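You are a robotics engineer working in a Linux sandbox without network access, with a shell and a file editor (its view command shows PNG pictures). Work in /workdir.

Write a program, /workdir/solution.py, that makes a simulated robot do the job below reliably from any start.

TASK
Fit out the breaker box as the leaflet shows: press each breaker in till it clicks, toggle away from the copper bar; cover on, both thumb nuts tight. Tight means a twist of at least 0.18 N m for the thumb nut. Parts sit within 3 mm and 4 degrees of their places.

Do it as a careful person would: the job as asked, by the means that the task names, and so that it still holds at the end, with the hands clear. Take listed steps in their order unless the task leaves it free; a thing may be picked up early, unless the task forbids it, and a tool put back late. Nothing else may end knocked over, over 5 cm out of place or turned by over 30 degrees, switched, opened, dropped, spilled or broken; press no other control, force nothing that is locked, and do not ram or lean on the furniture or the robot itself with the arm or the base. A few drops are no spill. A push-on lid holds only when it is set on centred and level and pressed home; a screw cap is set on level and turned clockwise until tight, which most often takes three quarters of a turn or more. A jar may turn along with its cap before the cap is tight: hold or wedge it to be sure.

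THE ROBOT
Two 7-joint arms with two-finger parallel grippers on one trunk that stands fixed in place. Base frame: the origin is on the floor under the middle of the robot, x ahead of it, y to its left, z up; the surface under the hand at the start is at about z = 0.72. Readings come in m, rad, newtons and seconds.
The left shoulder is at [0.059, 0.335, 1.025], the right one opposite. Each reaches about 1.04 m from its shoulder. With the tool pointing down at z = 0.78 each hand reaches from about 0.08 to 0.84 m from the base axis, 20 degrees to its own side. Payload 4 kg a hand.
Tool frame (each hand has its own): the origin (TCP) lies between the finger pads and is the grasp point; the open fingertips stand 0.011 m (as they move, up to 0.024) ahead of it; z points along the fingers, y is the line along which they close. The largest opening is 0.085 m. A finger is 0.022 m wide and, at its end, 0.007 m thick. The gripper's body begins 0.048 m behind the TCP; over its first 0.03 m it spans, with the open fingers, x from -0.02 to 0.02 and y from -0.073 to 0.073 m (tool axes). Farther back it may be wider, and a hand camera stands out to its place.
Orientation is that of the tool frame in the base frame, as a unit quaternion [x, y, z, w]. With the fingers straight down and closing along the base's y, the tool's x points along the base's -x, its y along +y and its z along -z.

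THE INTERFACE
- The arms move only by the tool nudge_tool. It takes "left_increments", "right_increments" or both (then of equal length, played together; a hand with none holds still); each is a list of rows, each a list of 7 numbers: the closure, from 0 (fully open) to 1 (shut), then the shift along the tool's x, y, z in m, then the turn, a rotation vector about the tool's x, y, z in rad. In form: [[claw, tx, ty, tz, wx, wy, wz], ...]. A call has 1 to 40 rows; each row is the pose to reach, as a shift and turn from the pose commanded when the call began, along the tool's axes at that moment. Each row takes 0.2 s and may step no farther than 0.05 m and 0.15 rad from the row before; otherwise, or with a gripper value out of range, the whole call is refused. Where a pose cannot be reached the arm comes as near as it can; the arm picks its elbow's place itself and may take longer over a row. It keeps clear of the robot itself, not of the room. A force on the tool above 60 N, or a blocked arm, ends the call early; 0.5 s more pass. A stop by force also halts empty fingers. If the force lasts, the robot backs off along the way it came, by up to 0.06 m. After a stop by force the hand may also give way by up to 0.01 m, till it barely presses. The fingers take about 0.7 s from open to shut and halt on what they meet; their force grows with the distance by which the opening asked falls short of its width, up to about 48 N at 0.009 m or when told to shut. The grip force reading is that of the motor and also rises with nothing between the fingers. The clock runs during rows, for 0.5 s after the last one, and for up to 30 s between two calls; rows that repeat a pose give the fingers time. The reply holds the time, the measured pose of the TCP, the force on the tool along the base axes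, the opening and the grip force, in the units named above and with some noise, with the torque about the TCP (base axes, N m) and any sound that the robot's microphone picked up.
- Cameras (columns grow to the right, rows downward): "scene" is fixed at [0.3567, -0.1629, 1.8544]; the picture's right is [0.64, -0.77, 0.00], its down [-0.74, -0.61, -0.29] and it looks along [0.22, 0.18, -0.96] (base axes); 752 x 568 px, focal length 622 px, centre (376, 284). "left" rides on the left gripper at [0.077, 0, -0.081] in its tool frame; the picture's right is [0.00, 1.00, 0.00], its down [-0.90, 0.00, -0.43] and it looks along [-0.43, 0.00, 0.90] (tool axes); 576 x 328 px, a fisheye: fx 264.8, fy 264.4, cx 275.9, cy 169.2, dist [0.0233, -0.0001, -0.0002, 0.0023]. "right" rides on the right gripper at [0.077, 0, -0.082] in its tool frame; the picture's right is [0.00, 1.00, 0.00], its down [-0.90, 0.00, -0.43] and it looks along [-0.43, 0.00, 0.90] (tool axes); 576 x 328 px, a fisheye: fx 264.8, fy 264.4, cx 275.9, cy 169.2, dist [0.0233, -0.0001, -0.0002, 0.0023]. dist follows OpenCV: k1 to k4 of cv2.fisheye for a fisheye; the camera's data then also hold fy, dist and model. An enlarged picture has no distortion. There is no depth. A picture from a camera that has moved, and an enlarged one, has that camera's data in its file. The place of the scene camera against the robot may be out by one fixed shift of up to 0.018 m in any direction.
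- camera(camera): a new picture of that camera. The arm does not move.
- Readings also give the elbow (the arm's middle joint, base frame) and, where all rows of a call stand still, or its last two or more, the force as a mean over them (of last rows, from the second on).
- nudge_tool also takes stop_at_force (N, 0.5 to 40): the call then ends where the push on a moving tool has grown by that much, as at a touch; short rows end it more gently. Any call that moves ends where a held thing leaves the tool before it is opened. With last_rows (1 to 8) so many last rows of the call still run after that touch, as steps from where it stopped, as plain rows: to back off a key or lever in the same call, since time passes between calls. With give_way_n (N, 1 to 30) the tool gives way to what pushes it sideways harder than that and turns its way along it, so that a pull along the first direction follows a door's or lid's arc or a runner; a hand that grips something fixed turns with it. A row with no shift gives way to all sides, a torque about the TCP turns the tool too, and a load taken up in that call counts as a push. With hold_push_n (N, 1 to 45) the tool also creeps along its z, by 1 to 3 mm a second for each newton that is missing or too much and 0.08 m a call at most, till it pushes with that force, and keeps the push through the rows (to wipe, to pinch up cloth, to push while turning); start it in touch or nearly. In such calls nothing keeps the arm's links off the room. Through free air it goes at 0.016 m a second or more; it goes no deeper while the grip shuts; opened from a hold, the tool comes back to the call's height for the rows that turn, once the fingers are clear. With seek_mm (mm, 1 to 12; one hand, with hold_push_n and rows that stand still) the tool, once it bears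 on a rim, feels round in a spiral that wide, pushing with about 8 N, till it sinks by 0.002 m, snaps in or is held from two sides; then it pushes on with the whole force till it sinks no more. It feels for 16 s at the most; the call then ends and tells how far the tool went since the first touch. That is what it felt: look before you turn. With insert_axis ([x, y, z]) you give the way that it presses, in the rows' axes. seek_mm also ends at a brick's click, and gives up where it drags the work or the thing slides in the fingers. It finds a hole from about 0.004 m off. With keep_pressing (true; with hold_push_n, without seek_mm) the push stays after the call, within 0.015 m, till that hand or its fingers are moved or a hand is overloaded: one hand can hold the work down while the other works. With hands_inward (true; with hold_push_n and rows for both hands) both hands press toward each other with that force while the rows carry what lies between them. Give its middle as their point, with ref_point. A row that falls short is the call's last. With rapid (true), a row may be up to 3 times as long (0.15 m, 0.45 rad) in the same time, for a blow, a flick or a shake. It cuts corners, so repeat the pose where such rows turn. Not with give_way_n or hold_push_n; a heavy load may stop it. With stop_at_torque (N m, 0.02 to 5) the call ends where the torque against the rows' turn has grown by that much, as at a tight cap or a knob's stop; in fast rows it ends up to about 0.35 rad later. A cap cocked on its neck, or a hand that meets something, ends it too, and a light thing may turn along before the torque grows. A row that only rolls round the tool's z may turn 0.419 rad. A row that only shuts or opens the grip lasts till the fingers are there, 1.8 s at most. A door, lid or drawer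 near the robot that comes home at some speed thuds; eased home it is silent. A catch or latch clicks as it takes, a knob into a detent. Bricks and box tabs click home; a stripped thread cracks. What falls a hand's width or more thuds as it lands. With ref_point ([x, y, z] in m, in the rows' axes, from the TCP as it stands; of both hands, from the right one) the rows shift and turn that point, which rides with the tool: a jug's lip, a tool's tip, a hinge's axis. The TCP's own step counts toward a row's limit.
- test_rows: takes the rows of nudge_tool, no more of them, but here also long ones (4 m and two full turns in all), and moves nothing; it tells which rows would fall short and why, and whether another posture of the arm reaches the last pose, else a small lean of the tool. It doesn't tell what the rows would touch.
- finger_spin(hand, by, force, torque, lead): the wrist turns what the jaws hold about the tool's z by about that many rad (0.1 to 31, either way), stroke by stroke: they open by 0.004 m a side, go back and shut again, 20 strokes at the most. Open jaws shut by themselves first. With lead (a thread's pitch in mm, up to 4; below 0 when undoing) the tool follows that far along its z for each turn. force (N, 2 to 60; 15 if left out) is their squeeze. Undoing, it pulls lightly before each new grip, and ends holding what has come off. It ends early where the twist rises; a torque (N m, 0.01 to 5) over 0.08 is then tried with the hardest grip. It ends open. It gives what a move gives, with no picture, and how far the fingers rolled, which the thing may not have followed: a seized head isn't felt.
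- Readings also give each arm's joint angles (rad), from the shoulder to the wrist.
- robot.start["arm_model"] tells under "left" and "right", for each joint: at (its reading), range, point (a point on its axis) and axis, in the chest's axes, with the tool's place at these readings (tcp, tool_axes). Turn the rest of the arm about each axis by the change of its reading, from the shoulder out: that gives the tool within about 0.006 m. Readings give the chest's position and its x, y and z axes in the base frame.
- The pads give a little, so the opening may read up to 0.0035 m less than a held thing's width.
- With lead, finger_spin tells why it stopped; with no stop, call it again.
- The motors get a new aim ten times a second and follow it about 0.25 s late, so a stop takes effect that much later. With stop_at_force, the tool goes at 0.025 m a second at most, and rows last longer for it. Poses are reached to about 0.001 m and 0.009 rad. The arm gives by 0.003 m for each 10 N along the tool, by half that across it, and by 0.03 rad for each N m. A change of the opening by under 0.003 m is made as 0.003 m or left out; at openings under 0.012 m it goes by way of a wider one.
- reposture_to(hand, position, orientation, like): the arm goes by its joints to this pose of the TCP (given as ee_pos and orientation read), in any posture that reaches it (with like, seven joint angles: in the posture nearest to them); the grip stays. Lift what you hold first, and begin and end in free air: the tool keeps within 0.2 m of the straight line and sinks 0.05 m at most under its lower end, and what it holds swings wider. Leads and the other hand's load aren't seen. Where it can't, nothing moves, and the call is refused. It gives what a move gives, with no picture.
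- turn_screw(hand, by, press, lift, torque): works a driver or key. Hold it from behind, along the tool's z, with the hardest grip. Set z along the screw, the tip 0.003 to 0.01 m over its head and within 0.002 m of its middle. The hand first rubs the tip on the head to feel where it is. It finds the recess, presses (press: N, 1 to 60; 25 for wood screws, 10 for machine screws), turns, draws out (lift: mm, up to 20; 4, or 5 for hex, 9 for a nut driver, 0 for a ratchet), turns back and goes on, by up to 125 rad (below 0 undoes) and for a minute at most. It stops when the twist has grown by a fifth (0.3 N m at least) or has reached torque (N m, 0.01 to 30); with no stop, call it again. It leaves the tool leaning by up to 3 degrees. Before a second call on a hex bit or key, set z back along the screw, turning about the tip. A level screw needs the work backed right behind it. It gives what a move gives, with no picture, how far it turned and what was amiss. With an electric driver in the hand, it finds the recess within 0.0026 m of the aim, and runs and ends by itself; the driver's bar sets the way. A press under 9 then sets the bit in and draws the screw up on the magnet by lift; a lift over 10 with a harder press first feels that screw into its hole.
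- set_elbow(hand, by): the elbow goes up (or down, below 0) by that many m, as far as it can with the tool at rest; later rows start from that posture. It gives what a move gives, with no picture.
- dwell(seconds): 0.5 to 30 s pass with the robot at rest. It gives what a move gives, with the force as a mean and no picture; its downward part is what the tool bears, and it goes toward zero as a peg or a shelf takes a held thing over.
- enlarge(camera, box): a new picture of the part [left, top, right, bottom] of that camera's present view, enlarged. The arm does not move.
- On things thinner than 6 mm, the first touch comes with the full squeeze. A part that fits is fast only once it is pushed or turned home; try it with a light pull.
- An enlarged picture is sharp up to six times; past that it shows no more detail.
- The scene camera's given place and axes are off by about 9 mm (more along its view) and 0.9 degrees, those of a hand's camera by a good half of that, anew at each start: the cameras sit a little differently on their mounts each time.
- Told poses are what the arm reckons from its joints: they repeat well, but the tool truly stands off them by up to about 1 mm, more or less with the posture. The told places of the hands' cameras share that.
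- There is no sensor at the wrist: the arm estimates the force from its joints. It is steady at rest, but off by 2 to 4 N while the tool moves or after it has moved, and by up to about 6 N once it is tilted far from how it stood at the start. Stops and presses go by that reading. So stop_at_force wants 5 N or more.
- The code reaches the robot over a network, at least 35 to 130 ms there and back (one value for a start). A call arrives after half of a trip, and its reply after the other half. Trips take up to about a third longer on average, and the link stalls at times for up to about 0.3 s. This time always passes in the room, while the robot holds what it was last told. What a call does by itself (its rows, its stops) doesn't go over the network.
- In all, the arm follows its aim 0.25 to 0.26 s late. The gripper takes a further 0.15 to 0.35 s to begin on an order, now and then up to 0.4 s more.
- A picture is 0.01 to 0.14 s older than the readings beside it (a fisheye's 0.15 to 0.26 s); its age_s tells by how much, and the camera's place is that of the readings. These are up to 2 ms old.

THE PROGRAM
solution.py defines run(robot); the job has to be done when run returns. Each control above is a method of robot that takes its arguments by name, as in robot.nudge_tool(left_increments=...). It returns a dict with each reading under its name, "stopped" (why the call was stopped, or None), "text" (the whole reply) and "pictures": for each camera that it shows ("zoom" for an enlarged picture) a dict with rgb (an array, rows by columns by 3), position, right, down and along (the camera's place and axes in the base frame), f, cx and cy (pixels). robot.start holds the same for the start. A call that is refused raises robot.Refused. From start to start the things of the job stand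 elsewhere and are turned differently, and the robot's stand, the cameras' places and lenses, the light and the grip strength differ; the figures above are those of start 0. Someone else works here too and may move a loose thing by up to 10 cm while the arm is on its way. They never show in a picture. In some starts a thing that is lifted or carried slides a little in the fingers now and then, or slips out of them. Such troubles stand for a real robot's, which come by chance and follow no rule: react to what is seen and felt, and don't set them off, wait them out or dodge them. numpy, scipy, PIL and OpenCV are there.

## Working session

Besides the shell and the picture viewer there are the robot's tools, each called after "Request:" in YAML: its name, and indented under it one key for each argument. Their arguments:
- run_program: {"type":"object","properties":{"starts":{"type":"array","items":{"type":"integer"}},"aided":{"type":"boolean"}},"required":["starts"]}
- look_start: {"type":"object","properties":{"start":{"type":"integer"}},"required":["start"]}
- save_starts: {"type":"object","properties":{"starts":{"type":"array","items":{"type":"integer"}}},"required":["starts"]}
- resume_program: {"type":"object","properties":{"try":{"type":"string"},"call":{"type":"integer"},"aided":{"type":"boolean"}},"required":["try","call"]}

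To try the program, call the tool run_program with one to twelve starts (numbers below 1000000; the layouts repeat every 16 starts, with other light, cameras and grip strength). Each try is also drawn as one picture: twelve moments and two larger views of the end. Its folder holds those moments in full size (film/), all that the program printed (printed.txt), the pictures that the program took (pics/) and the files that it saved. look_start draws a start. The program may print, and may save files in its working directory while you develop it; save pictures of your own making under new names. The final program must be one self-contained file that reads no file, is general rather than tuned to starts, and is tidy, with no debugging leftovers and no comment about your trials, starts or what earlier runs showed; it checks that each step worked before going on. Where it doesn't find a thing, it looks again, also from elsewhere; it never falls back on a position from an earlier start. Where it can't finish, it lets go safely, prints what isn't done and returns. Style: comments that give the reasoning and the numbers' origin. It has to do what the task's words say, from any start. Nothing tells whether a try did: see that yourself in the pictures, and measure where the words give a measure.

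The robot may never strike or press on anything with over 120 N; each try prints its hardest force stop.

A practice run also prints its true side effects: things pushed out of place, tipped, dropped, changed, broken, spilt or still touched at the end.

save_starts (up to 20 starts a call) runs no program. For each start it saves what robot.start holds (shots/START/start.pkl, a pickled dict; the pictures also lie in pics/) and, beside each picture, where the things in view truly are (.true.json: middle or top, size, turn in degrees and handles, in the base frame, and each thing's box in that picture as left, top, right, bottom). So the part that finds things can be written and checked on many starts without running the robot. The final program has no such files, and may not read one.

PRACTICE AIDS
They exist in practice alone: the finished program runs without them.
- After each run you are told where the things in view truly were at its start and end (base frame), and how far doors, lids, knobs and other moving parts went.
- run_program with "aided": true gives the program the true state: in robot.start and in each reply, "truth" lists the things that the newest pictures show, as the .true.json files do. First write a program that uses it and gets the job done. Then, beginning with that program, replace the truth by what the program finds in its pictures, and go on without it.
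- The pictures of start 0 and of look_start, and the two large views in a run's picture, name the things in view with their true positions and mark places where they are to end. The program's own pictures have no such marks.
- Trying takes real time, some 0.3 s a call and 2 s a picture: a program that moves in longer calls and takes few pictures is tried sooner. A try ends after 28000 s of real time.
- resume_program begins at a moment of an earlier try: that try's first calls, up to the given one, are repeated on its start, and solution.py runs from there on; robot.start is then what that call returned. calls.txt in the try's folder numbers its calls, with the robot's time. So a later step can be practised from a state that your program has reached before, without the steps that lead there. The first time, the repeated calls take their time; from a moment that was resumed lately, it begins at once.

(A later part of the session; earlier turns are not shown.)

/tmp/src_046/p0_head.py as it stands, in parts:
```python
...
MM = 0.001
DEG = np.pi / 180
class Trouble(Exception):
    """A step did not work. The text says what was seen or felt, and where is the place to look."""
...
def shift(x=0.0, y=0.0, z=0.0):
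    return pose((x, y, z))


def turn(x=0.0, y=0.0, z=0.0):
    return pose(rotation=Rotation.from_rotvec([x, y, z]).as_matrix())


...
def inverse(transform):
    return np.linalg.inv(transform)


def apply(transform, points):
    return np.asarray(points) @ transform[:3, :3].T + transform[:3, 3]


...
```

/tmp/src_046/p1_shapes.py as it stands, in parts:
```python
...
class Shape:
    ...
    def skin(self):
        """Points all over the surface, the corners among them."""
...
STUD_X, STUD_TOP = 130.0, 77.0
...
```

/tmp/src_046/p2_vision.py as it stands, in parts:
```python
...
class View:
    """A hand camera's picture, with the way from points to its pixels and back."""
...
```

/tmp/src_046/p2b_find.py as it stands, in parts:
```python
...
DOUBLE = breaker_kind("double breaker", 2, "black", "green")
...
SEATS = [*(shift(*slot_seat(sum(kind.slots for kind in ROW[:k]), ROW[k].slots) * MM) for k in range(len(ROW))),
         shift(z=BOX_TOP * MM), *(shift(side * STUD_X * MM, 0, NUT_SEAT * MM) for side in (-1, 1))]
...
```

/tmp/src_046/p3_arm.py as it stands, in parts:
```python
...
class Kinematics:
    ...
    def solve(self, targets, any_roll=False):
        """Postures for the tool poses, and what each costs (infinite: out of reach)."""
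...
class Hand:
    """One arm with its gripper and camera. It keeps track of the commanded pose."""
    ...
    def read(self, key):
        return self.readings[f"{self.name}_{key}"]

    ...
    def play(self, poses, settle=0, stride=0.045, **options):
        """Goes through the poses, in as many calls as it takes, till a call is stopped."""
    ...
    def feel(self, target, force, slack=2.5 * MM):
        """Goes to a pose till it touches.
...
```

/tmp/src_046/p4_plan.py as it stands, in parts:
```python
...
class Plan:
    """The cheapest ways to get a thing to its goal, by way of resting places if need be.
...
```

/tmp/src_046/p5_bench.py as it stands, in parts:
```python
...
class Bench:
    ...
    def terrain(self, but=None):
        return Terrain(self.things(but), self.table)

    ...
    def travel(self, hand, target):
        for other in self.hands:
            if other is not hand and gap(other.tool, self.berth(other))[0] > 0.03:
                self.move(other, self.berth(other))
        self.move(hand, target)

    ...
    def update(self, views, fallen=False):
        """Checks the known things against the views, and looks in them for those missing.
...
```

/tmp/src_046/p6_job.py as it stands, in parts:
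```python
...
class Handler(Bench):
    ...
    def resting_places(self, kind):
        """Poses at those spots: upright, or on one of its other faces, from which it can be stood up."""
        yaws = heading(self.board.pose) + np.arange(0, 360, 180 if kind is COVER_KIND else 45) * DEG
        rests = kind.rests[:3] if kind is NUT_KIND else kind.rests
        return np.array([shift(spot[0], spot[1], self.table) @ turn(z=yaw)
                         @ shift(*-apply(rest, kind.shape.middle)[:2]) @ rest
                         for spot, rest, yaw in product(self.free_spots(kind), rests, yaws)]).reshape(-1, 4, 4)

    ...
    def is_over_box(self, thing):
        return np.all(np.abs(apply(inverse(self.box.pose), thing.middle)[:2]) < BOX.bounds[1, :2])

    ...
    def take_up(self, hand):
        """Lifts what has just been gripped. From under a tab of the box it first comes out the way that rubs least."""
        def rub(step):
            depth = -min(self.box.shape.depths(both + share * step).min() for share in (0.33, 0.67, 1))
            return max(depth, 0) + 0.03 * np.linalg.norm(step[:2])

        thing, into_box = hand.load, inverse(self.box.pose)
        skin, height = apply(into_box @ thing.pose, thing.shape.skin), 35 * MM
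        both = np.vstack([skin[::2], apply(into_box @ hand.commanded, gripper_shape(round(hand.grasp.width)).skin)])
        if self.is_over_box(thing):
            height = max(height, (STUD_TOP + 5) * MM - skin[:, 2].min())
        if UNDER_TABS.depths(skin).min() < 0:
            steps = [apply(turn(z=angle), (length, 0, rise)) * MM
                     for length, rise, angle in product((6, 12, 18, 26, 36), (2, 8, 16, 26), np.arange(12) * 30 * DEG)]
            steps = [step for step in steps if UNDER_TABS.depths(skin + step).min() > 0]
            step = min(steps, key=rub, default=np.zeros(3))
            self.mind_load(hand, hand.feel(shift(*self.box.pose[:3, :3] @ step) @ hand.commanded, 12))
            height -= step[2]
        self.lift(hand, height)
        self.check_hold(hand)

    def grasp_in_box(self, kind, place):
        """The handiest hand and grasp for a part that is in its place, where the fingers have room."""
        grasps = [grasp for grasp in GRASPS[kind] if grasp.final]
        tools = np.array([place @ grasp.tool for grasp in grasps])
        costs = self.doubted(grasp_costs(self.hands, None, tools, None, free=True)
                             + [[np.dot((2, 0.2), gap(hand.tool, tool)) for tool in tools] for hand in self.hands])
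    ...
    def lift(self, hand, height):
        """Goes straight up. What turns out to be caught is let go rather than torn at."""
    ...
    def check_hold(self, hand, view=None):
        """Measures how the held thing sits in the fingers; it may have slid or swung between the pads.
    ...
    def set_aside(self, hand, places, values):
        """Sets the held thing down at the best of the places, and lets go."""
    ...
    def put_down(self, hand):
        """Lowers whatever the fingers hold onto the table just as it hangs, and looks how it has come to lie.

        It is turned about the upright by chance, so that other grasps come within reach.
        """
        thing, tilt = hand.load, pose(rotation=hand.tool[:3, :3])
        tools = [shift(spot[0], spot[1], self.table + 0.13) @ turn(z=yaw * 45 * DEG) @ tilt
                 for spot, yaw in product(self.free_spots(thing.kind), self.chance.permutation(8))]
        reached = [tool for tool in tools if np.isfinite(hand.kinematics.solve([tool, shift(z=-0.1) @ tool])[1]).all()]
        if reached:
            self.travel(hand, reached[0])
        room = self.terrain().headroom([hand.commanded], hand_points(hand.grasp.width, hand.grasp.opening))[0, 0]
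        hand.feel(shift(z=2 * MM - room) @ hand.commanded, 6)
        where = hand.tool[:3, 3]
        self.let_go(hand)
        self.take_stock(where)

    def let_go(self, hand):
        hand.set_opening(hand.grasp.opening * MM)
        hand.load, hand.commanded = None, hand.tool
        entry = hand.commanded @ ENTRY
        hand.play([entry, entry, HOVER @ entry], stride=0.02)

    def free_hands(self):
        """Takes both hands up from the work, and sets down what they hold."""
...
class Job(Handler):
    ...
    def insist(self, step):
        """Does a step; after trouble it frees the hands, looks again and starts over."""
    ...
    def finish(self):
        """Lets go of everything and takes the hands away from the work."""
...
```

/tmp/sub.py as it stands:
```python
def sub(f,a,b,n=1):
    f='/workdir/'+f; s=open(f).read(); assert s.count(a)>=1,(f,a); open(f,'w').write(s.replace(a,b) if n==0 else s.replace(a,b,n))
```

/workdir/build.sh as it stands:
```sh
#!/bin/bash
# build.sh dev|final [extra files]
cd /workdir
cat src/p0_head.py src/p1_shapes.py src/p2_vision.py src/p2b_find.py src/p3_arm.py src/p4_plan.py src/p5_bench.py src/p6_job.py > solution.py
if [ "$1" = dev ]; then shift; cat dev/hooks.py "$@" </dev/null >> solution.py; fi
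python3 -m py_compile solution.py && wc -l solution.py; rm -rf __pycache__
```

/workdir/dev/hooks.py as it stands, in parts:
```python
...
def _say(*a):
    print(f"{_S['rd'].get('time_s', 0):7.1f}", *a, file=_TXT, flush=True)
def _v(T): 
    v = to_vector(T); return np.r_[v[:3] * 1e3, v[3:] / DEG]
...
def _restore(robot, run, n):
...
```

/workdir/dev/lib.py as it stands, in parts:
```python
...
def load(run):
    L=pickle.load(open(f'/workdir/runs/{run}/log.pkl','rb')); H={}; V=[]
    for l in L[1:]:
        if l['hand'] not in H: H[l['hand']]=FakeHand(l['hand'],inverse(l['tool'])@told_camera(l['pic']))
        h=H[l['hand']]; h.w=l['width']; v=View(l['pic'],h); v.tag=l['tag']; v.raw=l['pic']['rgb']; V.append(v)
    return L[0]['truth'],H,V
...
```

Request:
run_program:
  starts: [910003]
  aided: true

```text
start 910003: the program crashed; ended at 94 s after 44 calls; force stops 0; side effects: breaker double is still touched; picture: runs/048_start910003/film.png
truly, at the start (base frame, m): breaker cover middle [0.595, -0.31, 0.753], turned -90.0 degrees; double breaker middle [0.759, 0.465, 0.757], turned 125.0 degrees; ground-fault breaker middle [0.632, 0.477, 0.743], turned 90.0 degrees; single breaker middle [0.525, 0.24, 0.744], turned -39.0 degrees; single breaker middle [0.698, 0.289, 0.744], turned -141.0 degrees; ground-fault breaker middle [0.66, 0.228, 0.744], turned -89.0 degrees; single breaker middle [0.551, 0.369, 0.744], turned -58.0 degrees; single breaker middle [0.658, 0.386, 0.744], turned -88.0 degrees; thumb nut middle [0.758, -0.385, 0.74], turned 0.0 degrees; thumb nut middle [0.816, -0.351, 0.733], turned -86.0 degrees; breaker box middle [0.595, 0.03, 0.771], turned -90.0 degrees; breaker box kit board middle [0.64, -0.01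, 0.73], turned -90.0 degrees
truly, at the end (base frame, m): breaker cover middle [0.595, -0.31, 0.753], turned -90.0 degrees; double breaker middle [0.384, -0.13, 0.769], turned -19.0 degrees; ground-fault breaker middle [0.632, 0.477, 0.743], turned 90.0 degrees; single breaker middle [0.525, 0.24, 0.744], turned -41.0 degrees; single breaker middle [0.698, 0.289, 0.744], turned -141.0 degrees; ground-fault breaker middle [0.66, 0.228, 0.744], turned -90.0 degrees; single breaker middle [0.551, 0.369, 0.744], turned -60.0 degrees; single breaker middle [0.658, 0.386, 0.744], turned -90.0 degrees; thumb nut middle [0.758, -0.385, 0.74], turned 0.0 degrees; thumb nut middle [0.816, -0.351, 0.733], turned -86.0 degrees; breaker box middle [0.595, 0.03, 0.771], turned -90.0 degrees; breaker box kit board middle [0.64, -0.01, 0.73], turned -90.0 degrees
Traceback (most recent call last):
  File "solution.py", line 2309, in run
    try: globals().get('_test', _run)(robot)
         ~~~~~~~~~~~~~~~~~~~~~~~~~~~~^^^^^^^
  File "solution.py", line 2199, in run
    while job.steps and job.insist(job.steps[0][1]):
                        ~~~~~~~~~~^^^^^^^^^^^^^^^^^
  File "solution.py", line 2019, in insist
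    step()
    ~~~~^^
  File "solution.py", line 2241, in g
    try: r = f(self, *a, **k)
             ~^^^^^^^^^^^^^^^
  File "solution.py", line 2241, in g
    try: r = f(self, *a, **k)
             ~^^^^^^^^^^^^^^^
  File "solution.py", line 2037, in fit_breaker
    hand = self.grip_in_slot(kind, seat) or self.bring_to_slot(kind, seat)
                                            ~~~~~~~~~~~~~~~~~~^^^^^^^^^^^^
  File "solution.py", line 2061, in bring_to_slot
    hand = self.fetch(kind, seat, 85 * MM)
  File "solution.py", line 2241, in g
    try: r = f(self, *a, **k)
             ~^^^^^^^^^^^^^^^
  File "solution.py", line 1667, in fetch
    self.set_aside(hand, plan.places[1:], plan.value[1:])
    ~~~~~~~~~~~~~~^^^^^^^^^^^^^^^^^^^^^^^^^^^^^^^^^^^^^^^
  File "solution.py", line 2241, in g
    try: r = f(self, *a, **k)
             ~^^^^^^^^^^^^^^^
  File "solution.py", line 2241, in g
    try: r = f(self, *a, **k)
             ~^^^^^^^^^^^^^^^
  File "solution.py", line 1920, in set_aside
    self.travel(hand, shift(z=25 * MM) @ place @ inverse(hold))
    ~~~~~~~~~~~^^^^^^^^^^^^^^^^^^^^^^^^^^^^^^^^^^^^^^^^^^^^^^^^
  File "solution.py", line 1293, in travel
    self.move(hand, target)
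    ~~~~~~~~~^^^^^^^^^^^^^^
  File "solution.py", line 2241, in g
    try: r = f(self, *a, **k)
             ~^^^^^^^^^^^^^^^
  File "solution.py", line 1309, in move
    hand.play([target], settle=1)
    ~~~~~~~~~^^^^^^^^^^^^^^^^^^^^
  File "solution.py", line 2320, in _play2
    return _play(self, poses, *a, **k)
  File "solution.py", line 977, in play
    reply = self.call("nudge_tool", **options,
  File "solution.py", line 2221, in _call2
    if _S['n'] > _S.get('limit', 1300): raise SystemError('too long')
                                        ^^^^^^^^^^^^^^^^^^^^^^^^^^^^^
SystemError: too long
```

```bash
cd /workdir && sed -n '/PICK/,$p' runs/048_start910003/log.txt | cut -c1-190 | head -70; cat runs/048_start910003/calls.txt | tail -12 | tr '\n' ';'
```

```text
   55.8 PICK left double breaker [758.7 464.6 756.7] tilt 90 width 74 final False  fwd [-1. -0. -0.] tooltilt 0
   76.7 #36 pic 16 l come_over grip
   76.7  confirm double breaker True 0.86 2 [0.86, 0.9] [ 1.2  0.2 -0.   0.  -0.   0. ]
   80.2 #38 nudge_ l {'stop_at_force': 8} p [751.7 465.9 789.2] F [-0.1  0.1  0.3] w 85.2  
   82.0 #39 nudge_ l {'stop_at_force': 8} p [751.1 465.3 763.5] F [-0.2  0.   0.6] w 85.2  
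   83.7 PLAY from [ 751.5  465.3  764.2 -179.7   11.     0. ] 1
   83.7     [751.5 465.3 799.2] z [  -0.    0. -100.] x [ 99.3 -12.1  -0. ] low 768.2
   85.9 #41 nudge_ l {'stop_at_force': 20} p [751.3 465.  798.5] F [ 0.5  0.  -3.8] w 74.0  
   85.9 #42 pic 17 l check_hold g
   85.9  hold True 0.96 0.96 1 [ 0.9 -0.1  0.9  0.   0.4 -0.1]
   85.9 SNAP 42 aside
   85.9 SET_ASIDE 18.4
   85.9 PLAY from [ 751.5  465.3  799.2 -179.7   11.     0. ] 25
   85.9     [735.9 440.7 814.4] z [  -0.    0. -100.] x [ 98.9 -14.9  -0. ] low 782.3
   85.9     [720.4 416.2 814.7] z [  -0.    0. -100.] x [ 98.4 -17.6  -0.1] low 782.7
   85.9     [704.8 391.6 814.9] z [  -0.1    0.1 -100. ] x [ 97.9 -20.4  -0.1] low 782.9
   85.9     [689.2 367.1 814.9] z [  -0.1    0.1 -100. ] x [ 97.3 -23.1  -0.1] low 782.9
   85.9     [673.7 342.5 814.9] z [  -0.1    0.1 -100. ] x [ 96.6 -25.8  -0.1] low 782.9
   85.9     [658.1 318.  814.9] z [  -0.1    0.1 -100. ] x [ 95.9 -28.5  -0.1] low 782.9
   85.9     [642.6 293.4 815. ] z [  -0.1    0.1 -100. ] x [ 95.  -31.1  -0.2] low 783.0
   85.9     [627.  268.9 829.4] z [  -0.2    0.1 -100. ] x [ 94.1 -33.7  -0.2] low 797.4
   85.9     [611.5 244.3 854.4] z [  -0.2    0.2 -100. ] x [ 93.2 -36.3  -0.2] low 822.4
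   85.9     [595.9 219.7 865.7] z [  -0.2    0.2 -100. ] x [ 92.1 -38.9  -0.3] low 833.7
   85.9     [580.3 195.2 865.7] z [  -0.2    0.2 -100. ] x [ 91.  -41.5  -0.3] low 833.7
   85.9     [564.8 170.6 865.7] z [  -0.2    0.2 -100. ] x [ 89.8 -44.   -0.3] low 833.7
   85.9     [549.2 146.1 865.7] z [  -0.3    0.2 -100. ] x [ 88.6 -46.5  -0.3] low 833.7
   85.9     [533.7 121.5 865.7] z [  -0.3    0.3 -100. ] x [ 87.2 -48.9  -0.4] low 833.6
   85.9     [518.1  97.  854.4] z [  -0.3    0.3 -100. ] x [ 85.8 -51.3  -0.4] low 822.4
   85.9     [502.6  72.4 854.4] z [  -0.3    0.3 -100. ] x [ 84.4 -53.7  -0.4] low 822.4
   85.9     [487.   47.9 854.4] z [  -0.3    0.3 -100. ] x [ 82.8 -56.   -0.4] low 822.4
   85.9     [471.4  23.3 854.3] z [  -0.3    0.3 -100. ] x [ 81.3 -58.3  -0.5] low 822.3
   85.9     [455.9  -1.3 854.3] z [  -0.4    0.3 -100. ] x [ 79.6 -60.5  -0.5] low 822.3
   85.9     [440.3 -25.8 829.3] z [  -0.4    0.4 -100. ] x [ 77.9 -62.7  -0.5] low 797.3
   85.9     [424.8 -50.4 804.3] z [  -0.4    0.4 -100. ] x [ 76.1 -64.8  -0.6] low 772.3
   85.9     [409.2 -74.9 782.3] z [  -0.4    0.4 -100. ] x [ 74.3 -66.9  -0.6] low 750.4
   85.9     [393.7 -99.5 778.6] z [  -0.4    0.4 -100. ] x [ 72.4 -69.   -0.6] low 746.7
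   85.9     [ 378.1 -124.   777.7] z [  -0.5    0.4 -100. ] x [ 70.5 -71.   -0.6] low 745.8
   85.9     [ 378.1 -124.   776.8] z [  -0.5    0.4 -100. ] x [ 70.5 -71.   -0.6] low 744.8
   92.7 PLAY from [ 375.7 -123.2  776.  -166.    69.4    0.5] 1
   92.7     [ 378.1 -124.   776.8] z [  -0.5    0.4 -100. ] x [ 70.5 -71.   -0.6] low 744.8
   93.6 Traceback (most recent call last):
  File "solution.py", line 2309, in run
    try: globals().get('_test', _run)(robot)
         ~~~~~~~~~~~~~~~~~~~~~~~~~~~~^^^^^^^
  File "solution.py", line 2199, in run
    while job.steps and job.insist(job.steps[0][1]):
                        ~~~~~~~~~~^^^^^^^^^^^^^^^^^
  File "solution.py", line 2019, in insist
    step()
    ~~~~^^
  File "solution.py", line 2241, in g
    try: r = f(self, *a, **k)
             ~^^^^^^^^^^^^^^^
  File "solution.py", line 2241, in g
    try: r = f(self, *a, **k)
             ~^^^^^^^^^^^^^^^
  File "solution.py", line 2037, in fit_breaker
    hand = self.grip_in_slot(kind, seat) or self.bring_to_slot(kind, seat)
                                            ~~~~~~~~~~~~~~~~~~^^^^^^^^^^^^
  File "solution.py", line 2061, in bring_to_slot
    hand = self.fetch(kind, seat, 85 * MM)
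  File "solution.py", line 2241, in g
    try: r = f(self, *a, **k)
             ~^^^^^^^^^^^^^^^
  File "solution.py", line 1667, in fetch
    self.set_aside(hand, plan.places[1:], plan.value[1:])
    ~~~~~~~~~~~~~~^^^^^^^^^^^^^^^^^^^^^^^^^^^^^^^^^^^^^^^
  File "solution.py", line 2241, in g
    try: r = f(self, *a, **k)
             ~^^^^^^^^^^^^^^^
33 55.8 s enlarge;34 73.1 s nudge_tool;35 76.7 s nudge_tool;36 76.8 s enlarge;37 78.2 s nudge_tool;38 80.2 s nudge_tool;39 82.0 s nudge_tool;40 83.7 s nudge_tool;41 85.9 s nudge_tool;42 86.0 s enlarge;43 92.7 s nudge_tool;44 93.6 s nudge_tool;
```

```bash
cd /workdir && ls runs/047_start910003/film runs/047_start910003 && cat > /tmp/t.py <<'E'
_play = Hand.play
def _play2(self, poses, *a, **k):
    _say('PLAY from', _v(self.commanded), len(poses))
    for p in poses: _say('   ', p[:3, 3] * 1e3, 'z', p[:3, 2] * 100, 'x', p[:3, 0] * 100, 'low', round(apply(p @ self.hold, self.load.shape.corners)[:, 2].min() * 1e3, 1) if self.load else '')
    r = _play(self, poses, *a, **k)
    _say(r['text'])
    raise SystemExit
def _test(robot):
    job = _restore(robot, '048_start910003', 42)
    job.hands[0].readings.update({k: v for k, v in robot.start.items() if k != 'pictures'})
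    hand = job.hands[0]; hand.commanded = hand.tool; hand.hold = inverse(hand.grasp.tool)
    job.check_hold(hand, View(robot.start['pictures']['zoom'], hand))
    plan = Plan(job.hands, job.terrain(), DOUBLE, job.box.pose @ SEATS[0], job.resting_places(DOUBLE))
    Hand.play = _play2
    try: job.set_aside(hand, plan.places[1:], plan.value[1:])
    except SystemExit: pass
E
./build.sh dev /tmp/t.py
```

```text
runs/047_start910003:
calls.txt
film
film.png
printed.txt
solution.py

runs/047_start910003/film:
00_0s.png
01_5s.png
02_11s.png
03_28s.png
04_36s.png
05_42s.png
06_51s.png
07_57s.png
08_81s.png
09_92s.png
10_103s.png
11_103s.png
2328 solution.py
```

Request:
resume_program:
  try: "046_start910003"
  call: 42

```text
start 910003: the program ran to its end; ended at 104 s after 1 calls; force stops 0; side effects: breaker double is still touched; picture: runs/049_start910003/film.png
truly, at the start (base frame, m): breaker cover middle [0.595, -0.31, 0.753], turned -90.0 degrees; double breaker middle [0.759, 0.465, 0.757], turned 125.0 degrees; ground-fault breaker middle [0.632, 0.477, 0.743], turned 90.0 degrees; single breaker middle [0.525, 0.24, 0.744], turned -39.0 degrees; single breaker middle [0.698, 0.289, 0.744], turned -141.0 degrees; ground-fault breaker middle [0.66, 0.228, 0.744], turned -89.0 degrees; single breaker middle [0.551, 0.369, 0.744], turned -58.0 degrees; single breaker middle [0.658, 0.386, 0.744], turned -88.0 degrees; thumb nut middle [0.758, -0.385, 0.74], turned 0.0 degrees; thumb nut middle [0.816, -0.351, 0.733], turned -86.0 degrees; breaker box middle [0.595, 0.03, 0.771], turned -90.0 degrees; breaker box kit board middle [0.64, -0.01, 0.73], turned -90.0 degrees
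truly, at the end (base frame, m): breaker cover middle [0.595, -0.356, 0.753], turned -83.0 degrees; double breaker middle [0.481, 0.015, 0.791], turned -105.0 degrees; ground-fault breaker middle [0.631, 0.476, 0.743], turned 90.0 degrees; single breaker middle [0.487, 0.252, 0.744], turned -127.0 degrees; single breaker middle [0.646, 0.216, 0.744], turned -114.0 degrees; ground-fault breaker middle [0.561, 0.22, 0.744], turned -126.0 degrees; single breaker middle [0.535, 0.376, 0.744], turned -75.0 degrees; single breaker middle [0.574, 0.303, 0.744], turned -163.0 degrees; thumb nut middle [0.758, -0.386, 0.74], turned 0.0 degrees; thumb nut middle [0.816, -0.351, 0.733], turned -86.0 degrees; breaker box middle [0.523, -0.042, 0.771], turned -67.0 degrees; breaker box kit board middle [0.639, -0.011, 0.73], turned -90.0 degrees; breaker box leaflet middle [0.903, -0.01, 0.853], turned -90.0 degrees
```

```bash
cd /workdir && ls runs | tail -4 && cut -c1-200 runs/049_start910003/log.txt | head -70
```

```text
046_start910003
047_start910003
048_start910003
049_start910003
    0.0  hold False 0.4 0.49 140 [0. 0. 0. 0. 0. 0.]
    0.0 SET_ASIDE 4.7
    0.0 PLAY from [751.3 464.7 798.6 179.4 -11.    0.2] 25
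    0.0     [735.8 440.1 813.5] z [   0.2   -0.4 -100. ] x [ 98.9 -14.9   0.2] low 782.3
    0.0     [720.3 415.6 813.8] z [   0.2   -0.4 -100. ] x [ 98.4 -17.7   0.2] low 782.6
    0.0     [704.7 391.  814.1] z [   0.2   -0.4 -100. ] x [ 97.9 -20.4   0.2] low 782.9
    0.0     [689.2 366.5 814.1] z [   0.1   -0.3 -100. ] x [ 97.3 -23.1   0.2] low 782.9
    0.0     [673.7 341.9 814.1] z [   0.1   -0.3 -100. ] x [ 96.6 -25.8   0.2] low 782.9
    0.0     [658.2 317.4 814. ] z [   0.1   -0.3 -100. ] x [ 95.9 -28.4   0.2] low 782.8
    0.0     [642.7 292.8 814. ] z [   0.1   -0.3 -100. ] x [ 95.  -31.1   0.2] low 782.8
    0.0     [627.1 268.3 828.4] z [   0.1   -0.3 -100. ] x [ 94.1 -33.7   0.2] low 797.3
    0.0     [611.6 243.7 853.4] z [   0.1   -0.3 -100. ] x [ 93.2 -36.3   0.2] low 822.3
    0.0     [596.1 219.2 864.8] z [   0.1   -0.2 -100. ] x [ 92.1 -38.9   0.2] low 833.7
    0.0     [580.6 194.6 864.9] z [   0.1   -0.2 -100. ] x [ 91.  -41.4   0.2] low 833.7
    0.0     [565.1 170.  864.9] z [   0.1   -0.2 -100. ] x [ 89.8 -43.9   0.2] low 833.7
    0.0     [549.5 145.5 864.9] z [   0.1   -0.2 -100. ] x [ 88.6 -46.4   0.2] low 833.8
    0.0     [534.  120.9 864.9] z [   0.1   -0.2 -100. ] x [ 87.3 -48.8   0.1] low 833.8
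    0.0     [518.5  96.4 853.5] z [   0.1   -0.2 -100. ] x [ 85.9 -51.2   0.1] low 822.4
    0.0     [503.   71.8 853.5] z [   0.1   -0.1 -100. ] x [ 84.4 -53.6   0.1] low 822.4
    0.0     [487.5  47.3 853.5] z [   0.1   -0.1 -100. ] x [ 82.9 -55.9   0.1] low 822.4
    0.0     [471.9  22.7 853.5] z [   0.    -0.1 -100. ] x [ 81.3 -58.2   0.1] low 822.4
    0.0     [456.4  -1.8 853.5] z [   0.    -0.1 -100. ] x [ 79.7 -60.4   0.1] low 822.4
    0.0     [440.9 -26.4 828.5] z [   0.    -0.1 -100. ] x [ 78.  -62.6   0.1] low 797.4
    0.0     [425.4 -50.9 803.5] z [   0.    -0.1 -100. ] x [ 76.2 -64.7   0. ] low 772.4
    0.0     [409.8 -75.5 781.5] z [   0.   -0. -100.] x [ 74.4 -66.8   0. ] low 750.4
    0.0     [ 394.3 -100.1  777.8] z [   0.   -0. -100.] x [ 72.5 -68.9   0. ] low 746.7
    0.0     [ 378.8 -124.6  776.8] z [  -0.    0. -100.] x [ 70.6 -70.9  -0. ] low 745.8
    0.0     [ 378.8 -124.6  775.9] z [   0.   -0. -100.] x [ 70.6 -70.9   0. ] low 744.8
  103.9 #43 nudge_ l {} p [455.   -4.4 859.3] F [-0.1  0.3 -0.1] w 0.0  row 21 (left hand): the held thing left the tool
  103.9 time_s: 103.9
left_ee_pos: [0.455, -0.0044, 0.8593]
left_orientation: [0.947, -0.321, 0.004, 0.0]
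left_wrist_force: [-0.1, 0.3, -0.1]
left_torque: [0.07, -0.13, -0.11]
left_grip_width: 0.0
left_gripper_force: 31.5
left_joint angles: [0.422, 0.73, -0.473, 1.518, 0.379, 0.981, -0.351]
left_elbow: [0.3161, 0.2211, 1.3411]
right_ee_pos: [0.4102, -0.4897, 1.0202]
right_orientation: [0.707, 0.708, 0.0, -0.002]
right_wrist_force: [-0.8, -0.9, 0.6]
right_torque: [0.2, -0.15, 0.07]
right_grip_width: 0.0852
right_gripper_force: 0.0
right_joint angles: [-0.719, 0.237, -0.36, 1.689, 0.086, 1.234, 1.915]
right_elbow: [0.129, -0.398, 1.434]
left joints allow a turn about the tool's z of: [4.014, -3.84]
chest position: [0.0, 0.0001, 1.0248]
chest axes: [[1.0, 0.0, 0.0], [0.0, 1.0, 0.0], [0.0, 0.0, 1.0]]
stopped in row 21 (left hand): the held thing left the tool; the commanded pose is now the measured one
  103.9 END cpu 4.854159533
```

View /workdir/runs/049_start910003/film/11_104s.png

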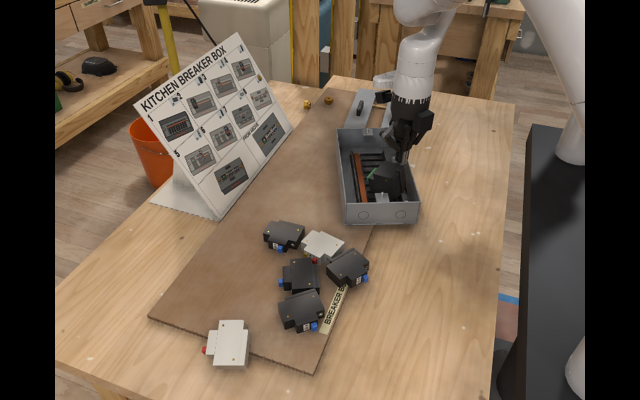

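```bash
cd /workdir && cat dev/off.py; cat src/p2_vision.py | sed -n 1,140p; python3 - <<'E'
import cv2, pickle, numpy as np
L=pickle.load(open('/workdir/runs/048_start910003/log.pkl','rb'))
a=cv2.imdecode(L[17]['pic']['jpg'],1)[:,:,::-1]
b=cv2.imread('/workdir/runs/046_start910003/pics/053_zoom.png')
cv2.imwrite('/tmp/m.png',np.hstack([a,b]))
E
```

```text
# offline: the whole dev build, without a robot
import os, pickle
os.chdir('/tmp')
_src=''.join(open(f'/workdir/src/{f}').read() for f in sorted(os.listdir('/workdir/src')) if f.endswith('.py'))+open('/workdir/dev/hooks.py').read()
exec(compile(_src,'sol','exec'))
class NoRobot:
    class Refused(Exception): pass
def offjob(run,n): return _restore(NoRobot(),run,n)


# ---------------------------------------------------------------------------- seeing

def told_camera(picture):
    axes = np.array([picture["right"], picture["down"], picture["along"]]).T
    return pose(picture["position"], Rotation.from_matrix(axes).as_matrix())


class View:
    """A hand camera's picture, with the way from points to its pixels and back."""

    # Brightness, red against blue, green against both. Colour counts for more than
    # brightness, as a shadow's edge has none.
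    CHANNELS = np.float32([[1 / 3, 1 / 3, 1 / 3], [0.9, 0, -0.9], [-0.5, 1, -0.5]])

    def __init__(self, picture, hand):
        self.hand, self.told = hand, told_camera(picture)
        self.tool = self.told @ inverse(hand.lens)
        self.focal = np.array([picture["f"], picture.get("fy", picture["f"])])
        self.centre = np.array([picture["cx"], picture["cy"]]) - 0.5
        self.distortion = picture.get("dist")
        self.rgb = cv2.GaussianBlur(np.float32(picture["rgb"]), (0, 0), 0.7)
        self.size = np.array(self.rgb.shape[1::-1])
        self.gripper = gripper_shape(round(hand.read("grip_width") / MM))
        self.tints = {}

    @cached_property
    def unblocked(self):
        """The pixels that show the room, and neither the hand nor the picture's rim."""
        grid = np.stack(np.meshgrid(*(np.linspace(0, n - 1, n // 4) for n in self.size)), axis=-1)
        free = self.shows(self.camera[:3, 3] + 0.3 * self.rays(grid.reshape(-1, 2)))
        free = np.uint8(free.reshape(grid.shape[:2]))
        return cv2.resize(free, self.size, interpolation=cv2.INTER_NEAREST) > 0

    @property
    def camera(self):
        return self.told @ self.hand.mount

    def bend(self, angle):
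        return angle * np.polyval(np.r_[self.distortion[::-1], 1], angle ** 2)

    def pixels(self, local):
        """Pixels of points in the camera's frame."""
        across, depth = local[..., :2], local[..., 2:]
        if self.distortion is None:
            return across / np.maximum(depth, 1e-4) * self.focal + self.centre
        angle = np.arctan2(np.linalg.norm(across, axis=-1, keepdims=True), depth)
        return unit(across) * self.bend(angle) * self.focal + self.centre

    def project(self, points):
        return self.pixels(apply(inverse(self.camera), points))

    def rays(self, pixels):
        across = (np.asarray(pixels) - self.centre) / self.focal
        radius = np.linalg.norm(across, axis=-1, keepdims=True)
        if self.distortion is None:
            angle = np.arctan(radius)
        else:
            table = np.linspace(0, 1.5, 200)
            angle = np.interp(radius, self.bend(table), table)
        return np.concatenate([unit(across) * np.sin(angle), np.cos(angle)], -1) @ self.camera[:3, :3].T

    def framed(self, points):
        """Whether the points lie in the picture; the fisheye's ends 60 degrees off its axis."""
        local = apply(inverse(self.camera), points)
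        pixels = self.pixels(local)
        return (np.all((pixels > 3) & (pixels < self.size - 4), axis=-1)
                & (unit(local)[..., 2] > 0.52))

    def shows(self, points, others=()):
        """Whether the points lie in the picture and behind neither the hand nor a thing."""
        eye, seen = self.camera[:3, 3], self.framed(points)
        for shape, place, margin in [(self.gripper, self.tool, 1.0 * MM),
                                     *((thing.shape, thing.pose, 0.0) for thing in others)]:
            back = inverse(place)
            seen[seen] = ~shape.hides(apply(back, eye), apply(back, points[seen]), margin)
        return seen

    def behind(self, points, level):
        """Where the lines of sight through the points come down to a level."""
        eye = self.camera[:3, 3]
        return eye + (points - eye) * (eye[2] - level) / (eye[2] - points[:, 2:])

    def sample(self, image, pixels):
        flat = np.float32(pixels).reshape(len(pixels), -1, 2)
        values = cv2.remap(image, flat, None, cv2.INTER_LINEAR, borderMode=cv2.BORDER_REPLICATE)
        return values.reshape(pixels.shape[:-1] + image.shape[2:])

    def visible_edges(self, shape, place, others):
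        """The indices of the shape's edge samples that this view should show."""
        eye = apply(inverse(place), self.camera[:3, 3])
        sight = unit(eye - shape.points)
        first, second = (np.sum(normal * sight, axis=1) for normal in shape.normals)
        sharp = np.sum(shape.normals[0] * shape.normals[1], axis=1) < 0.6
        # A crease shows if a face beside it does, a round surface only at its outline.
        shown = (first * second <= 0) | (sharp & (np.minimum(first, second) > 0.15))
        shown &= np.abs(np.sum(shape.tangents * sight, axis=1)) < 0.95
        index = np.flatnonzero(shown)
        index = index[~shape.hides(eye, shape.points[index])]
        points = apply(place, shape.points[index])
        return index[self.framed(points) if others is None else self.shows(points, others)]

    def match(self, shape, place, index, reach):
        """Looks across each edge sample, as far as reach, for the picture's own edge.

        Gives the samples in the camera's frame, the direction looked in, the distance
        found along it, that distance's standard error, how clear the edge is (0 to 1),
        and how surely it should show: one with the thing itself behind it often doesn't.
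        """
        relative = inverse(self.camera) @ place
        local = apply(relative, shape.points[index])
        tangents = shape.tangents[index] @ relative[:3, :3].T
        across = unit(np.cross(tangents, local))
        pixels = self.pixels(local)
        along = unit(self.pixels(local + 1e-4 * tangents) - pixels)
        normal = along[:, ::-1] * [1, -1]
        scale = np.sum((self.pixels(local + 1e-4 * across) - pixels) * normal, axis=1) / 1e-4
        normal, scale = normal * np.sign(scale)[:, None], np.abs(scale)
        span = np.maximum(reach * scale, 2.0)
        stride = np.maximum(span / 14, 0.75)[:, None]
        offsets = np.arange(-16, 17) * stride
        grid = (pixels[:, None, None] + offsets[:, :, None, None] * normal[:, None, None]
                + np.array([-1.5, 0, 1.5])[:, None] * along[:, None, None])
        profile = self.sample(self.rgb, grid).mean(axis=2) @ self.CHANNELS.T
        change = profile[:, 2:] - profile[:, :-2]
        strength = np.linalg.norm(change, axis=2)
        middle, left, right = strength[:, 1:-1], strength[:, :-2], strength[:, 2:]
        # Contrast is taken against the local brightness, so black on dark grey counts too.
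        contrast = middle / (profile[:, 2:-2, 0] + 40)
        clear = np.clip((contrast - 0.025) / 0.1, 0, None) ** 0.5
        nearness = np.exp(-0.7 * (offsets[:, 2:-2] / span[:, None]) ** 2)
        merit = clear * nearness * ((middle >= left) & (middle > right)
                                    & (np.abs(offsets[:, 2:-2]) <= span[:, None]))
        best = np.arange(len(index)), merit.argmax(axis=1)
        fraction = 0.5 * (right - left)[best] / np.maximum((2 * middle - left - right)[best], 1e-3)
        found = offsets[:, 2:-2][best] + np.clip(fraction, -0.5, 0.5) * stride[:, 0]
        # Half a pixel, and 0.3 mm for the model and for the arm's own reckoning.
        error = np.hypot(0.5 / scale, 0.3 * MM)
        eye = apply(inverse(place), self.camera[:3, 3])
```

View /tmp/m.png

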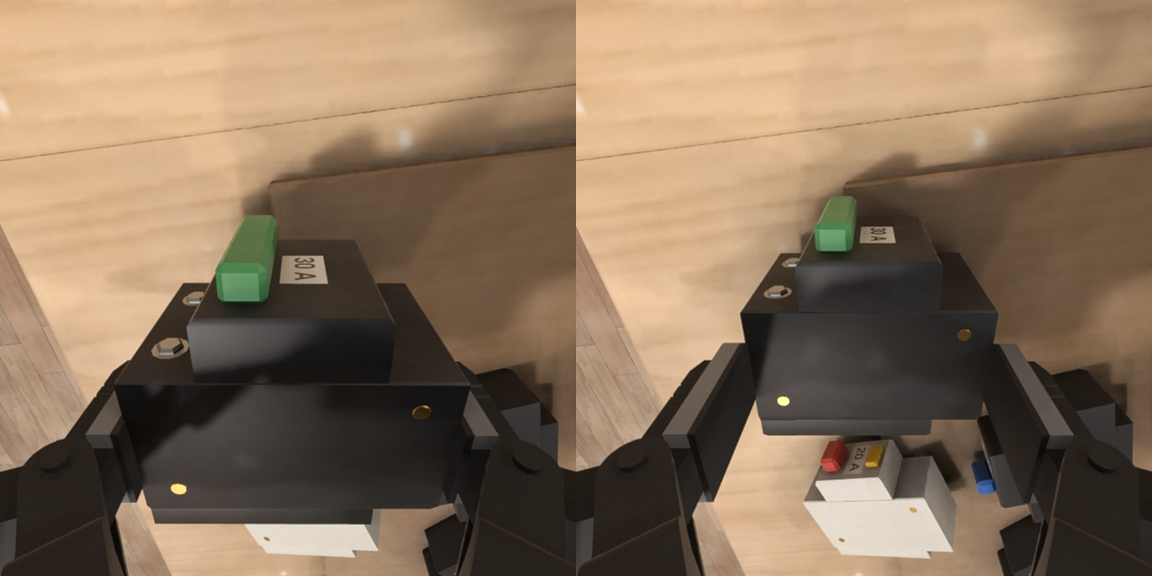

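```bash
cd /workdir && ls runs/*/log.txt | sed 's/_start.*//' | sort | uniq -c | tail -22 | tr '\n' ' '; echo; echo total holds: $(cat runs/0{3[3-9],40}*/log.txt 2>/dev/null | grep -c ' hold '); for f in runs/0{3[0-9],4[0-5]}*/log.txt; do grep -B3 -A2 ' hold False' $f | grep -E 'hold False|check_hold|PICK|TROUBLE|SET_ASIDE|PUT_DOWN' | cut -c1-110 | sed "s|^|$(basename $(dirname $f)) |"; done | head -70
```

```text
      1 runs/023       1 runs/024       6 runs/025       1 runs/026       4 runs/027       6 runs/028       1 runs/029       1 runs/030       1 runs/031       3 runs/033       4 runs/034       1 runs/035       1 runs/036       1 runs/037       1 runs/038       8 runs/039      12 runs/040       1 runs/043       1 runs/044       1 runs/045       1 runs/048       1 runs/049 
total holds: 1517
040_start64   439.7 #209 pic 59 l check_hold g
040_start64   439.7  hold False 0.13 0.3 140 [ -4.7  -0.   13.2  -0.  -54.9  -0. ]
040_start64   439.7 PUT_DOWN 61.4
```

```bash
cd /workdir && cat runs/0{2[3-9],3[0-9],4[0-5]}*/log.txt | grep ' hold ' | awk '{print $3}' | sort | uniq -c; echo; echo "lowest ratings among the accepted:"; grep -H ' hold True' runs/0{3[3-9],40}*/log.txt | awk '$6<0.62' | cut -c6-110 | head -20; echo "large slides:"; grep -H ' hold True' runs/0{2[3-9],3[0-9],40}*/log.txt | sed 's/\[/ /; s/\]//' | awk '($10>9||$10<-9)' | cut -c6-110 | head -20
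```

```text
      4 False
   2952 True
      3 finger

lowest ratings among the accepted:
040_start68/log.txt:  354.8  hold True 0.15 0.54 140 [-20.   -0.   20.6  -0.  -55.3  -0.3]
large slides:
025_start47/log.txt: 1189.6  hold True 0.47 0.93 24  -1.5 -0.  21.1 -0.1 -0.5 -0. 
027_start47/log.txt:  104.4  hold True 0.53 0.97 2  -1.   0.  13.9  0.  -1.1  0. 
034_start51/log.txt:  532.2  hold True 0.56 0.76 140  -10.3   0.   10.2   0.   11.5  -0. 
034_start51/log.txt:  541.5  hold True 0.54 0.79 140  -9.6 -0.   9.1 -0.  11.8 -0. 
039_start53/log.txt:   96.9  hold True 0.53 0.95 27   9.2 -0.1 15.2 -0.1 -0.4 -0.2
039_start53/log.txt:  106.8  hold True 0.93 0.93 1   9.1 -0.1 15.3 -0.2 -0.4 -0.3
040_start68/log.txt:  354.8  hold True 0.15 0.54 140  -20.   -0.   20.6  -0.  -55.3  -0.3
040_start68/log.txt:  360.3  hold True 0.49 0.78 140  -29.1  -0.   30.9  -0.  -43.2  -0.5
040_start68/log.txt:  364.7  hold True 0.72 0.72 1  -30.   -0.1  31.2  -0.  -44.3  -0.6
```

```bash
cd /workdir && python3 - <<'E'
exec(open('/tmp/sub.py').read())
f='src/p6_job.py'
sub(f,'''        """Lifts what has just been gripped. From under a tab of the box it first comes out the way that rubs least."""
''','''        """Lifts what has just been gripped, and makes sure that it has come along.

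        From under a tab of the box it first comes out the way that rubs least.
        """
''')
sub(f,'''        if self.is_over_box(thing):
            height = max(height, (STUD_TOP + 5) * MM - skin[:, 2].min())
''','''        from_box = self.is_over_box(thing)
        if from_box:
            height = max(height, (STUD_TOP + 5) * MM - skin[:, 2].min())
''')
sub(f,'''        self.lift(hand, height)
        self.check_hold(hand)
''','''        self.lift(hand, height)
        if not self.check_hold(hand):
            # It may hang by the very tips, and would then plough through what it is carried over.
            if not from_box:
                hand.feel(shift(z=-height) @ hand.commanded, 6)
                self.let_go(hand)
            raise Trouble(f"the {thing.kind.name} did not come up with the fingers", thing.middle)
''')
sub(f,'''        It is turned about the upright by chance, so that other grasps come within reach.
        """''','''        It is turned about the upright by chance, so that other grasps come within reach.
        On the way, it passes over the box even if it hangs 75 mm under the fingertips.
        """''')
sub(f,'''self.table + 0.13) @ turn(z=yaw * 45 * DEG) @ tilt''','''self.table + 0.2) @ turn(z=yaw * 45 * DEG) @ tilt''')
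sub(f,'''        reached = [tool for tool in tools if np.isfinite(hand.kinematics.solve([tool, shift(z=-0.1) @ tool])[1]).all()]
        if reached:
            self.travel(hand, reached[0])
''','''        reached = [tool for tool in tools if np.isfinite(hand.kinematics.solve([tool, shift(z=-0.17) @ tool])[1]).all()]
        if reached:
            self.travel(hand, reached[0])
            hand.play([shift(z=-0.07) @ reached[0]], settle=1)
''')
E
cat > /tmp/t.py <<'E'
def _test(robot):
    job = _restore(robot, '048_start910003', 42)
    job.hands[0].readings.update({k: v for k, v in robot.start.items() if k != 'pictures'})
    hand = job.hands[0]; hand.commanded = hand.tool; hand.hold = inverse(hand.grasp.tool)
    hand.load.pose = hand.tool @ hand.hold
    first = [1]
    def step():
        if first.pop() if first else 0: job.take_up(hand)
        job.steps[0][1]()
    print(job.insist(step)); job.finish()
E
./build.sh dev /tmp/t.py; awk 'length>120' src/*.py
```

```text
2333 solution.py
```

Request:
resume_program:
  try: "046_start910003"
  call: 40

```text
start 910003: the program ran to its end; ended at 226 s after 66 calls; force stops 0; side effects: none; picture: runs/050_start910003/film.png
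truly, at the start (base frame, m): breaker cover middle [0.595, -0.31, 0.753], turned -90.0 degrees; double breaker middle [0.759, 0.465, 0.757], turned 125.0 degrees; ground-fault breaker middle [0.632, 0.477, 0.743], turned 90.0 degrees; single breaker middle [0.525, 0.24, 0.744], turned -39.0 degrees; single breaker middle [0.698, 0.289, 0.744], turned -141.0 degrees; ground-fault breaker middle [0.66, 0.228, 0.744], turned -89.0 degrees; single breaker middle [0.551, 0.369, 0.744], turned -58.0 degrees; single breaker middle [0.658, 0.386, 0.744], turned -88.0 degrees; thumb nut middle [0.758, -0.385, 0.74], turned 0.0 degrees; thumb nut middle [0.816, -0.351, 0.733], turned -86.0 degrees; breaker box middle [0.595, 0.03, 0.771], turned -90.0 degrees; breaker box kit board middle [0.64, -0.01, 0.73], turned -90.0 degrees
truly, at the end (base frame, m): breaker cover middle [0.595, -0.31, 0.753], turned -90.0 degrees; double breaker middle [0.595, 0.106, 0.782], turned -90.0 degrees; ground-fault breaker middle [0.632, 0.477, 0.743], turned 90.0 degrees; single breaker middle [0.525, 0.24, 0.744], turned -41.0 degrees; single breaker middle [0.698, 0.289, 0.744], turned -141.0 degrees; ground-fault breaker middle [0.66, 0.228, 0.744], turned -91.0 degrees; single breaker middle [0.551, 0.369, 0.744], turned -61.0 degrees; single breaker middle [0.658, 0.386, 0.744], turned -91.0 degrees; thumb nut middle [0.758, -0.385, 0.74], turned -1.0 degrees; thumb nut middle [0.816, -0.351, 0.733], turned -86.0 degrees
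Trouble: the double breaker slipped in the left hand.
True
```

```bash
cd /workdir && head -24 runs/050_start910003/log.txt | cut -c1-200
```

```text
   94.5 #43 nudge_ l {'stop_at_force': 20} p [753.8 467.2 807.1] F [0.1 0.  2.8] w 0.0  row 2 (left hand): the held thing left the tool
   95.7 TROUBLE in mind_load ('the double breaker slipped in the left hand',) [761.  466.3 801. ]
   95.7 FREE_HANDS 0.5
   96.7 #45 nudge_ l {'stop_at_force': 20} p [752.5 467.5 815.6] F [ 0.5 -1.3 -1.3] w 0.0  row 1 (left hand): the held thing left the tool
   96.7 TAKE_STOCK 0.5
  100.1 #48 pic 0 l look_at look_round
  103.7 #50 pic 1 l look_at look_round
  103.7  box True 0 0 0 [ 0.  0.  0. -0.]
  103.7  confirm ground-fault breaker True 0.88 1 [0.88] [ 0.2  0.2 -0.1  0.2 -0.7 -0.1]
  103.7  confirm single breaker True 0.98 2 [0.98, 0.98] [-0.  -0.3 -0.   0.1 -0.  -0. ]
  103.7  confirm single breaker True 0.86 2 [0.86, 0.85] [ 1.  -0.3 -0.1 -0.1 -2.7 -0.1]
  103.7  confirm single breaker True 0.88 2 [0.88, 0.87] [-0.4  0.3 -0.2  0.1 -0.   0. ]
  103.7  confirm double breaker True 0.89 1 [0.89] [ 0.  0.  0.  0. -0.  0.]
  103.7 STOCK  [('gro', [631, 476, 743], 96), ('gro', [659, 228, 746], 90), ('sin', [549, 369, 744], 90), ('sin', [656, 386, 744], 90), ('sin', [524, 240, 745], 90), ('sin', [697, 289, 744], 90), ('co
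  103.7 SNAP 50 the double breaker in place 1
  103.7 FIT_BREAKER 2.4
  103.7 PICK left double breaker [760.8 498.  752.5] tilt 89 width 74 final False  fwd [-0.9  0.   0.3] tooltilt 24
  116.5 #53 pic 2 l come_over grip
  116.5  confirm double breaker True 0.78 21 [0.13, 0.8] [-0.6 -0.5 -0.7 -0.9  1.1 -0.6]
  120.3 #55 nudge_ l {'stop_at_force': 8} p [741.3 506.3 779.8] F [ 0.4 -1.1 -1. ] w 85.2  
  122.0 #56 nudge_ l {'stop_at_force': 8} p [751.  500.1 758.4] F [ 0.6 -0.6 -2.3] w 85.2  
  126.2 #58 nudge_ l {'stop_at_force': 20} p [750.4 500.6 793.7] F [ 0.9 -0.1 -4.3] w 74.0  
  126.2 #59 pic 3 l check_hold g
  126.2  hold True 0.91 0.91 1 [-0.9  0.1  1.8 -0.1  0.1  0.2]
```

```bash
cd /workdir && cat > /tmp/t.py <<'E'
def _test(robot):
    job = _restore(robot, '048_start910003', 42)
    job.hands[0].readings.update({k: v for k, v in robot.start.items() if k != 'pictures'})
    hand = job.hands[0]; hand.commanded = hand.tool; hand.hold = inverse(hand.grasp.tool)
    hand.load.pose = hand.tool @ hand.hold
    first = [1]
    def step():
        if first.pop() if first else 0:
            job.lift = lambda *a: job.__dict__.pop('lift')
            job.take_up(hand)
        job.steps[0][1]()
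    print(job.insist(step)); job.finish()
E
./build.sh dev /tmp/t.py
```

```text
2335 solution.py
```

Request:
resume_program:
  try: "046_start910003"
  call: 42

```text
start 910003: the program ran to its end; ended at 229 s after 67 calls; force stops 0; side effects: none; picture: runs/051_start910003/film.png
truly, at the start (base frame, m): breaker cover middle [0.595, -0.31, 0.753], turned -90.0 degrees; double breaker middle [0.759, 0.465, 0.757], turned 125.0 degrees; ground-fault breaker middle [0.632, 0.477, 0.743], turned 90.0 degrees; single breaker middle [0.525, 0.24, 0.744], turned -39.0 degrees; single breaker middle [0.698, 0.289, 0.744], turned -141.0 degrees; ground-fault breaker middle [0.66, 0.228, 0.744], turned -89.0 degrees; single breaker middle [0.551, 0.369, 0.744], turned -58.0 degrees; single breaker middle [0.658, 0.386, 0.744], turned -88.0 degrees; thumb nut middle [0.758, -0.385, 0.74], turned 0.0 degrees; thumb nut middle [0.816, -0.351, 0.733], turned -86.0 degrees; breaker box middle [0.595, 0.03, 0.771], turned -90.0 degrees; breaker box kit board middle [0.64, -0.01, 0.73], turned -90.0 degrees
truly, at the end (base frame, m): breaker cover middle [0.595, -0.31, 0.753], turned -90.0 degrees; double breaker middle [0.595, 0.106, 0.782], turned -90.0 degrees; ground-fault breaker middle [0.632, 0.477, 0.743], turned 90.0 degrees; single breaker middle [0.525, 0.24, 0.744], turned -41.0 degrees; single breaker middle [0.698, 0.289, 0.744], turned -141.0 degrees; ground-fault breaker middle [0.66, 0.228, 0.744], turned -91.0 degrees; single breaker middle [0.551, 0.369, 0.744], turned -61.0 degrees; single breaker middle [0.658, 0.386, 0.744], turned -91.0 degrees; thumb nut middle [0.758, -0.385, 0.74], turned -1.0 degrees;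 thumb nut middle [0.816, -0.351, 0.733], turned -86.0 degrees
Trouble: the double breaker did not come up with the fingers.
True
```

```bash
cd /workdir && head -9 runs/051_start910003/log.txt | cut -c1-180; cat > /tmp/t.py <<'E'
def _test(robot):
    job = _restore(robot, '048_start910003', 42)
    job.hands[0].readings.update({k: v for k, v in robot.start.items() if k != 'pictures'})
    hand = job.hands[0]; hand.commanded = hand.tool; hand.hold = inverse(hand.grasp.tool)
    hand.load.pose = hand.tool @ hand.hold
    job.free_hands()
    print(job.insist(job.steps[0][1])); job.finish()
E
./build.sh dev /tmp/t.py
```

```text
   94.1 #43 pic 0 l check_hold g
   94.1  hold False 0.4 0.49 140 [0. 0. 0. 0. 0. 0.]
   97.8 #44 nudge_ l {'stop_at_force': 6} p [751.8 464.9 795.4] F [ 0.1 -0.2 -2. ] w 74.0  row 1 (left hand): TOUCH
   98.9 #45 nudge_ l {'stop_at_force': 6} p [752.  465.1 795.4] F [-0.2  0.4 -2.1] w 74.0  row 1 (left hand): TOUCH
  100.0 #46 nudge_ l {'stop_at_force': 6} p [751.8 465.1 795.4] F [ 1.   0.3 -2.2] w 74.0  row 1 (left hand): TOUCH
  103.5 FREE_HANDS 2.9
  106.0 #49 nudge_ l {'stop_at_force': 20} p [751.3 464.8 919.3] F [-0.8 -0.4 -1.5] w 84.8  
  106.0 TAKE_STOCK 2.9
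  108.1 #51 pic 1 l look_at look_round
2330 solution.py
```

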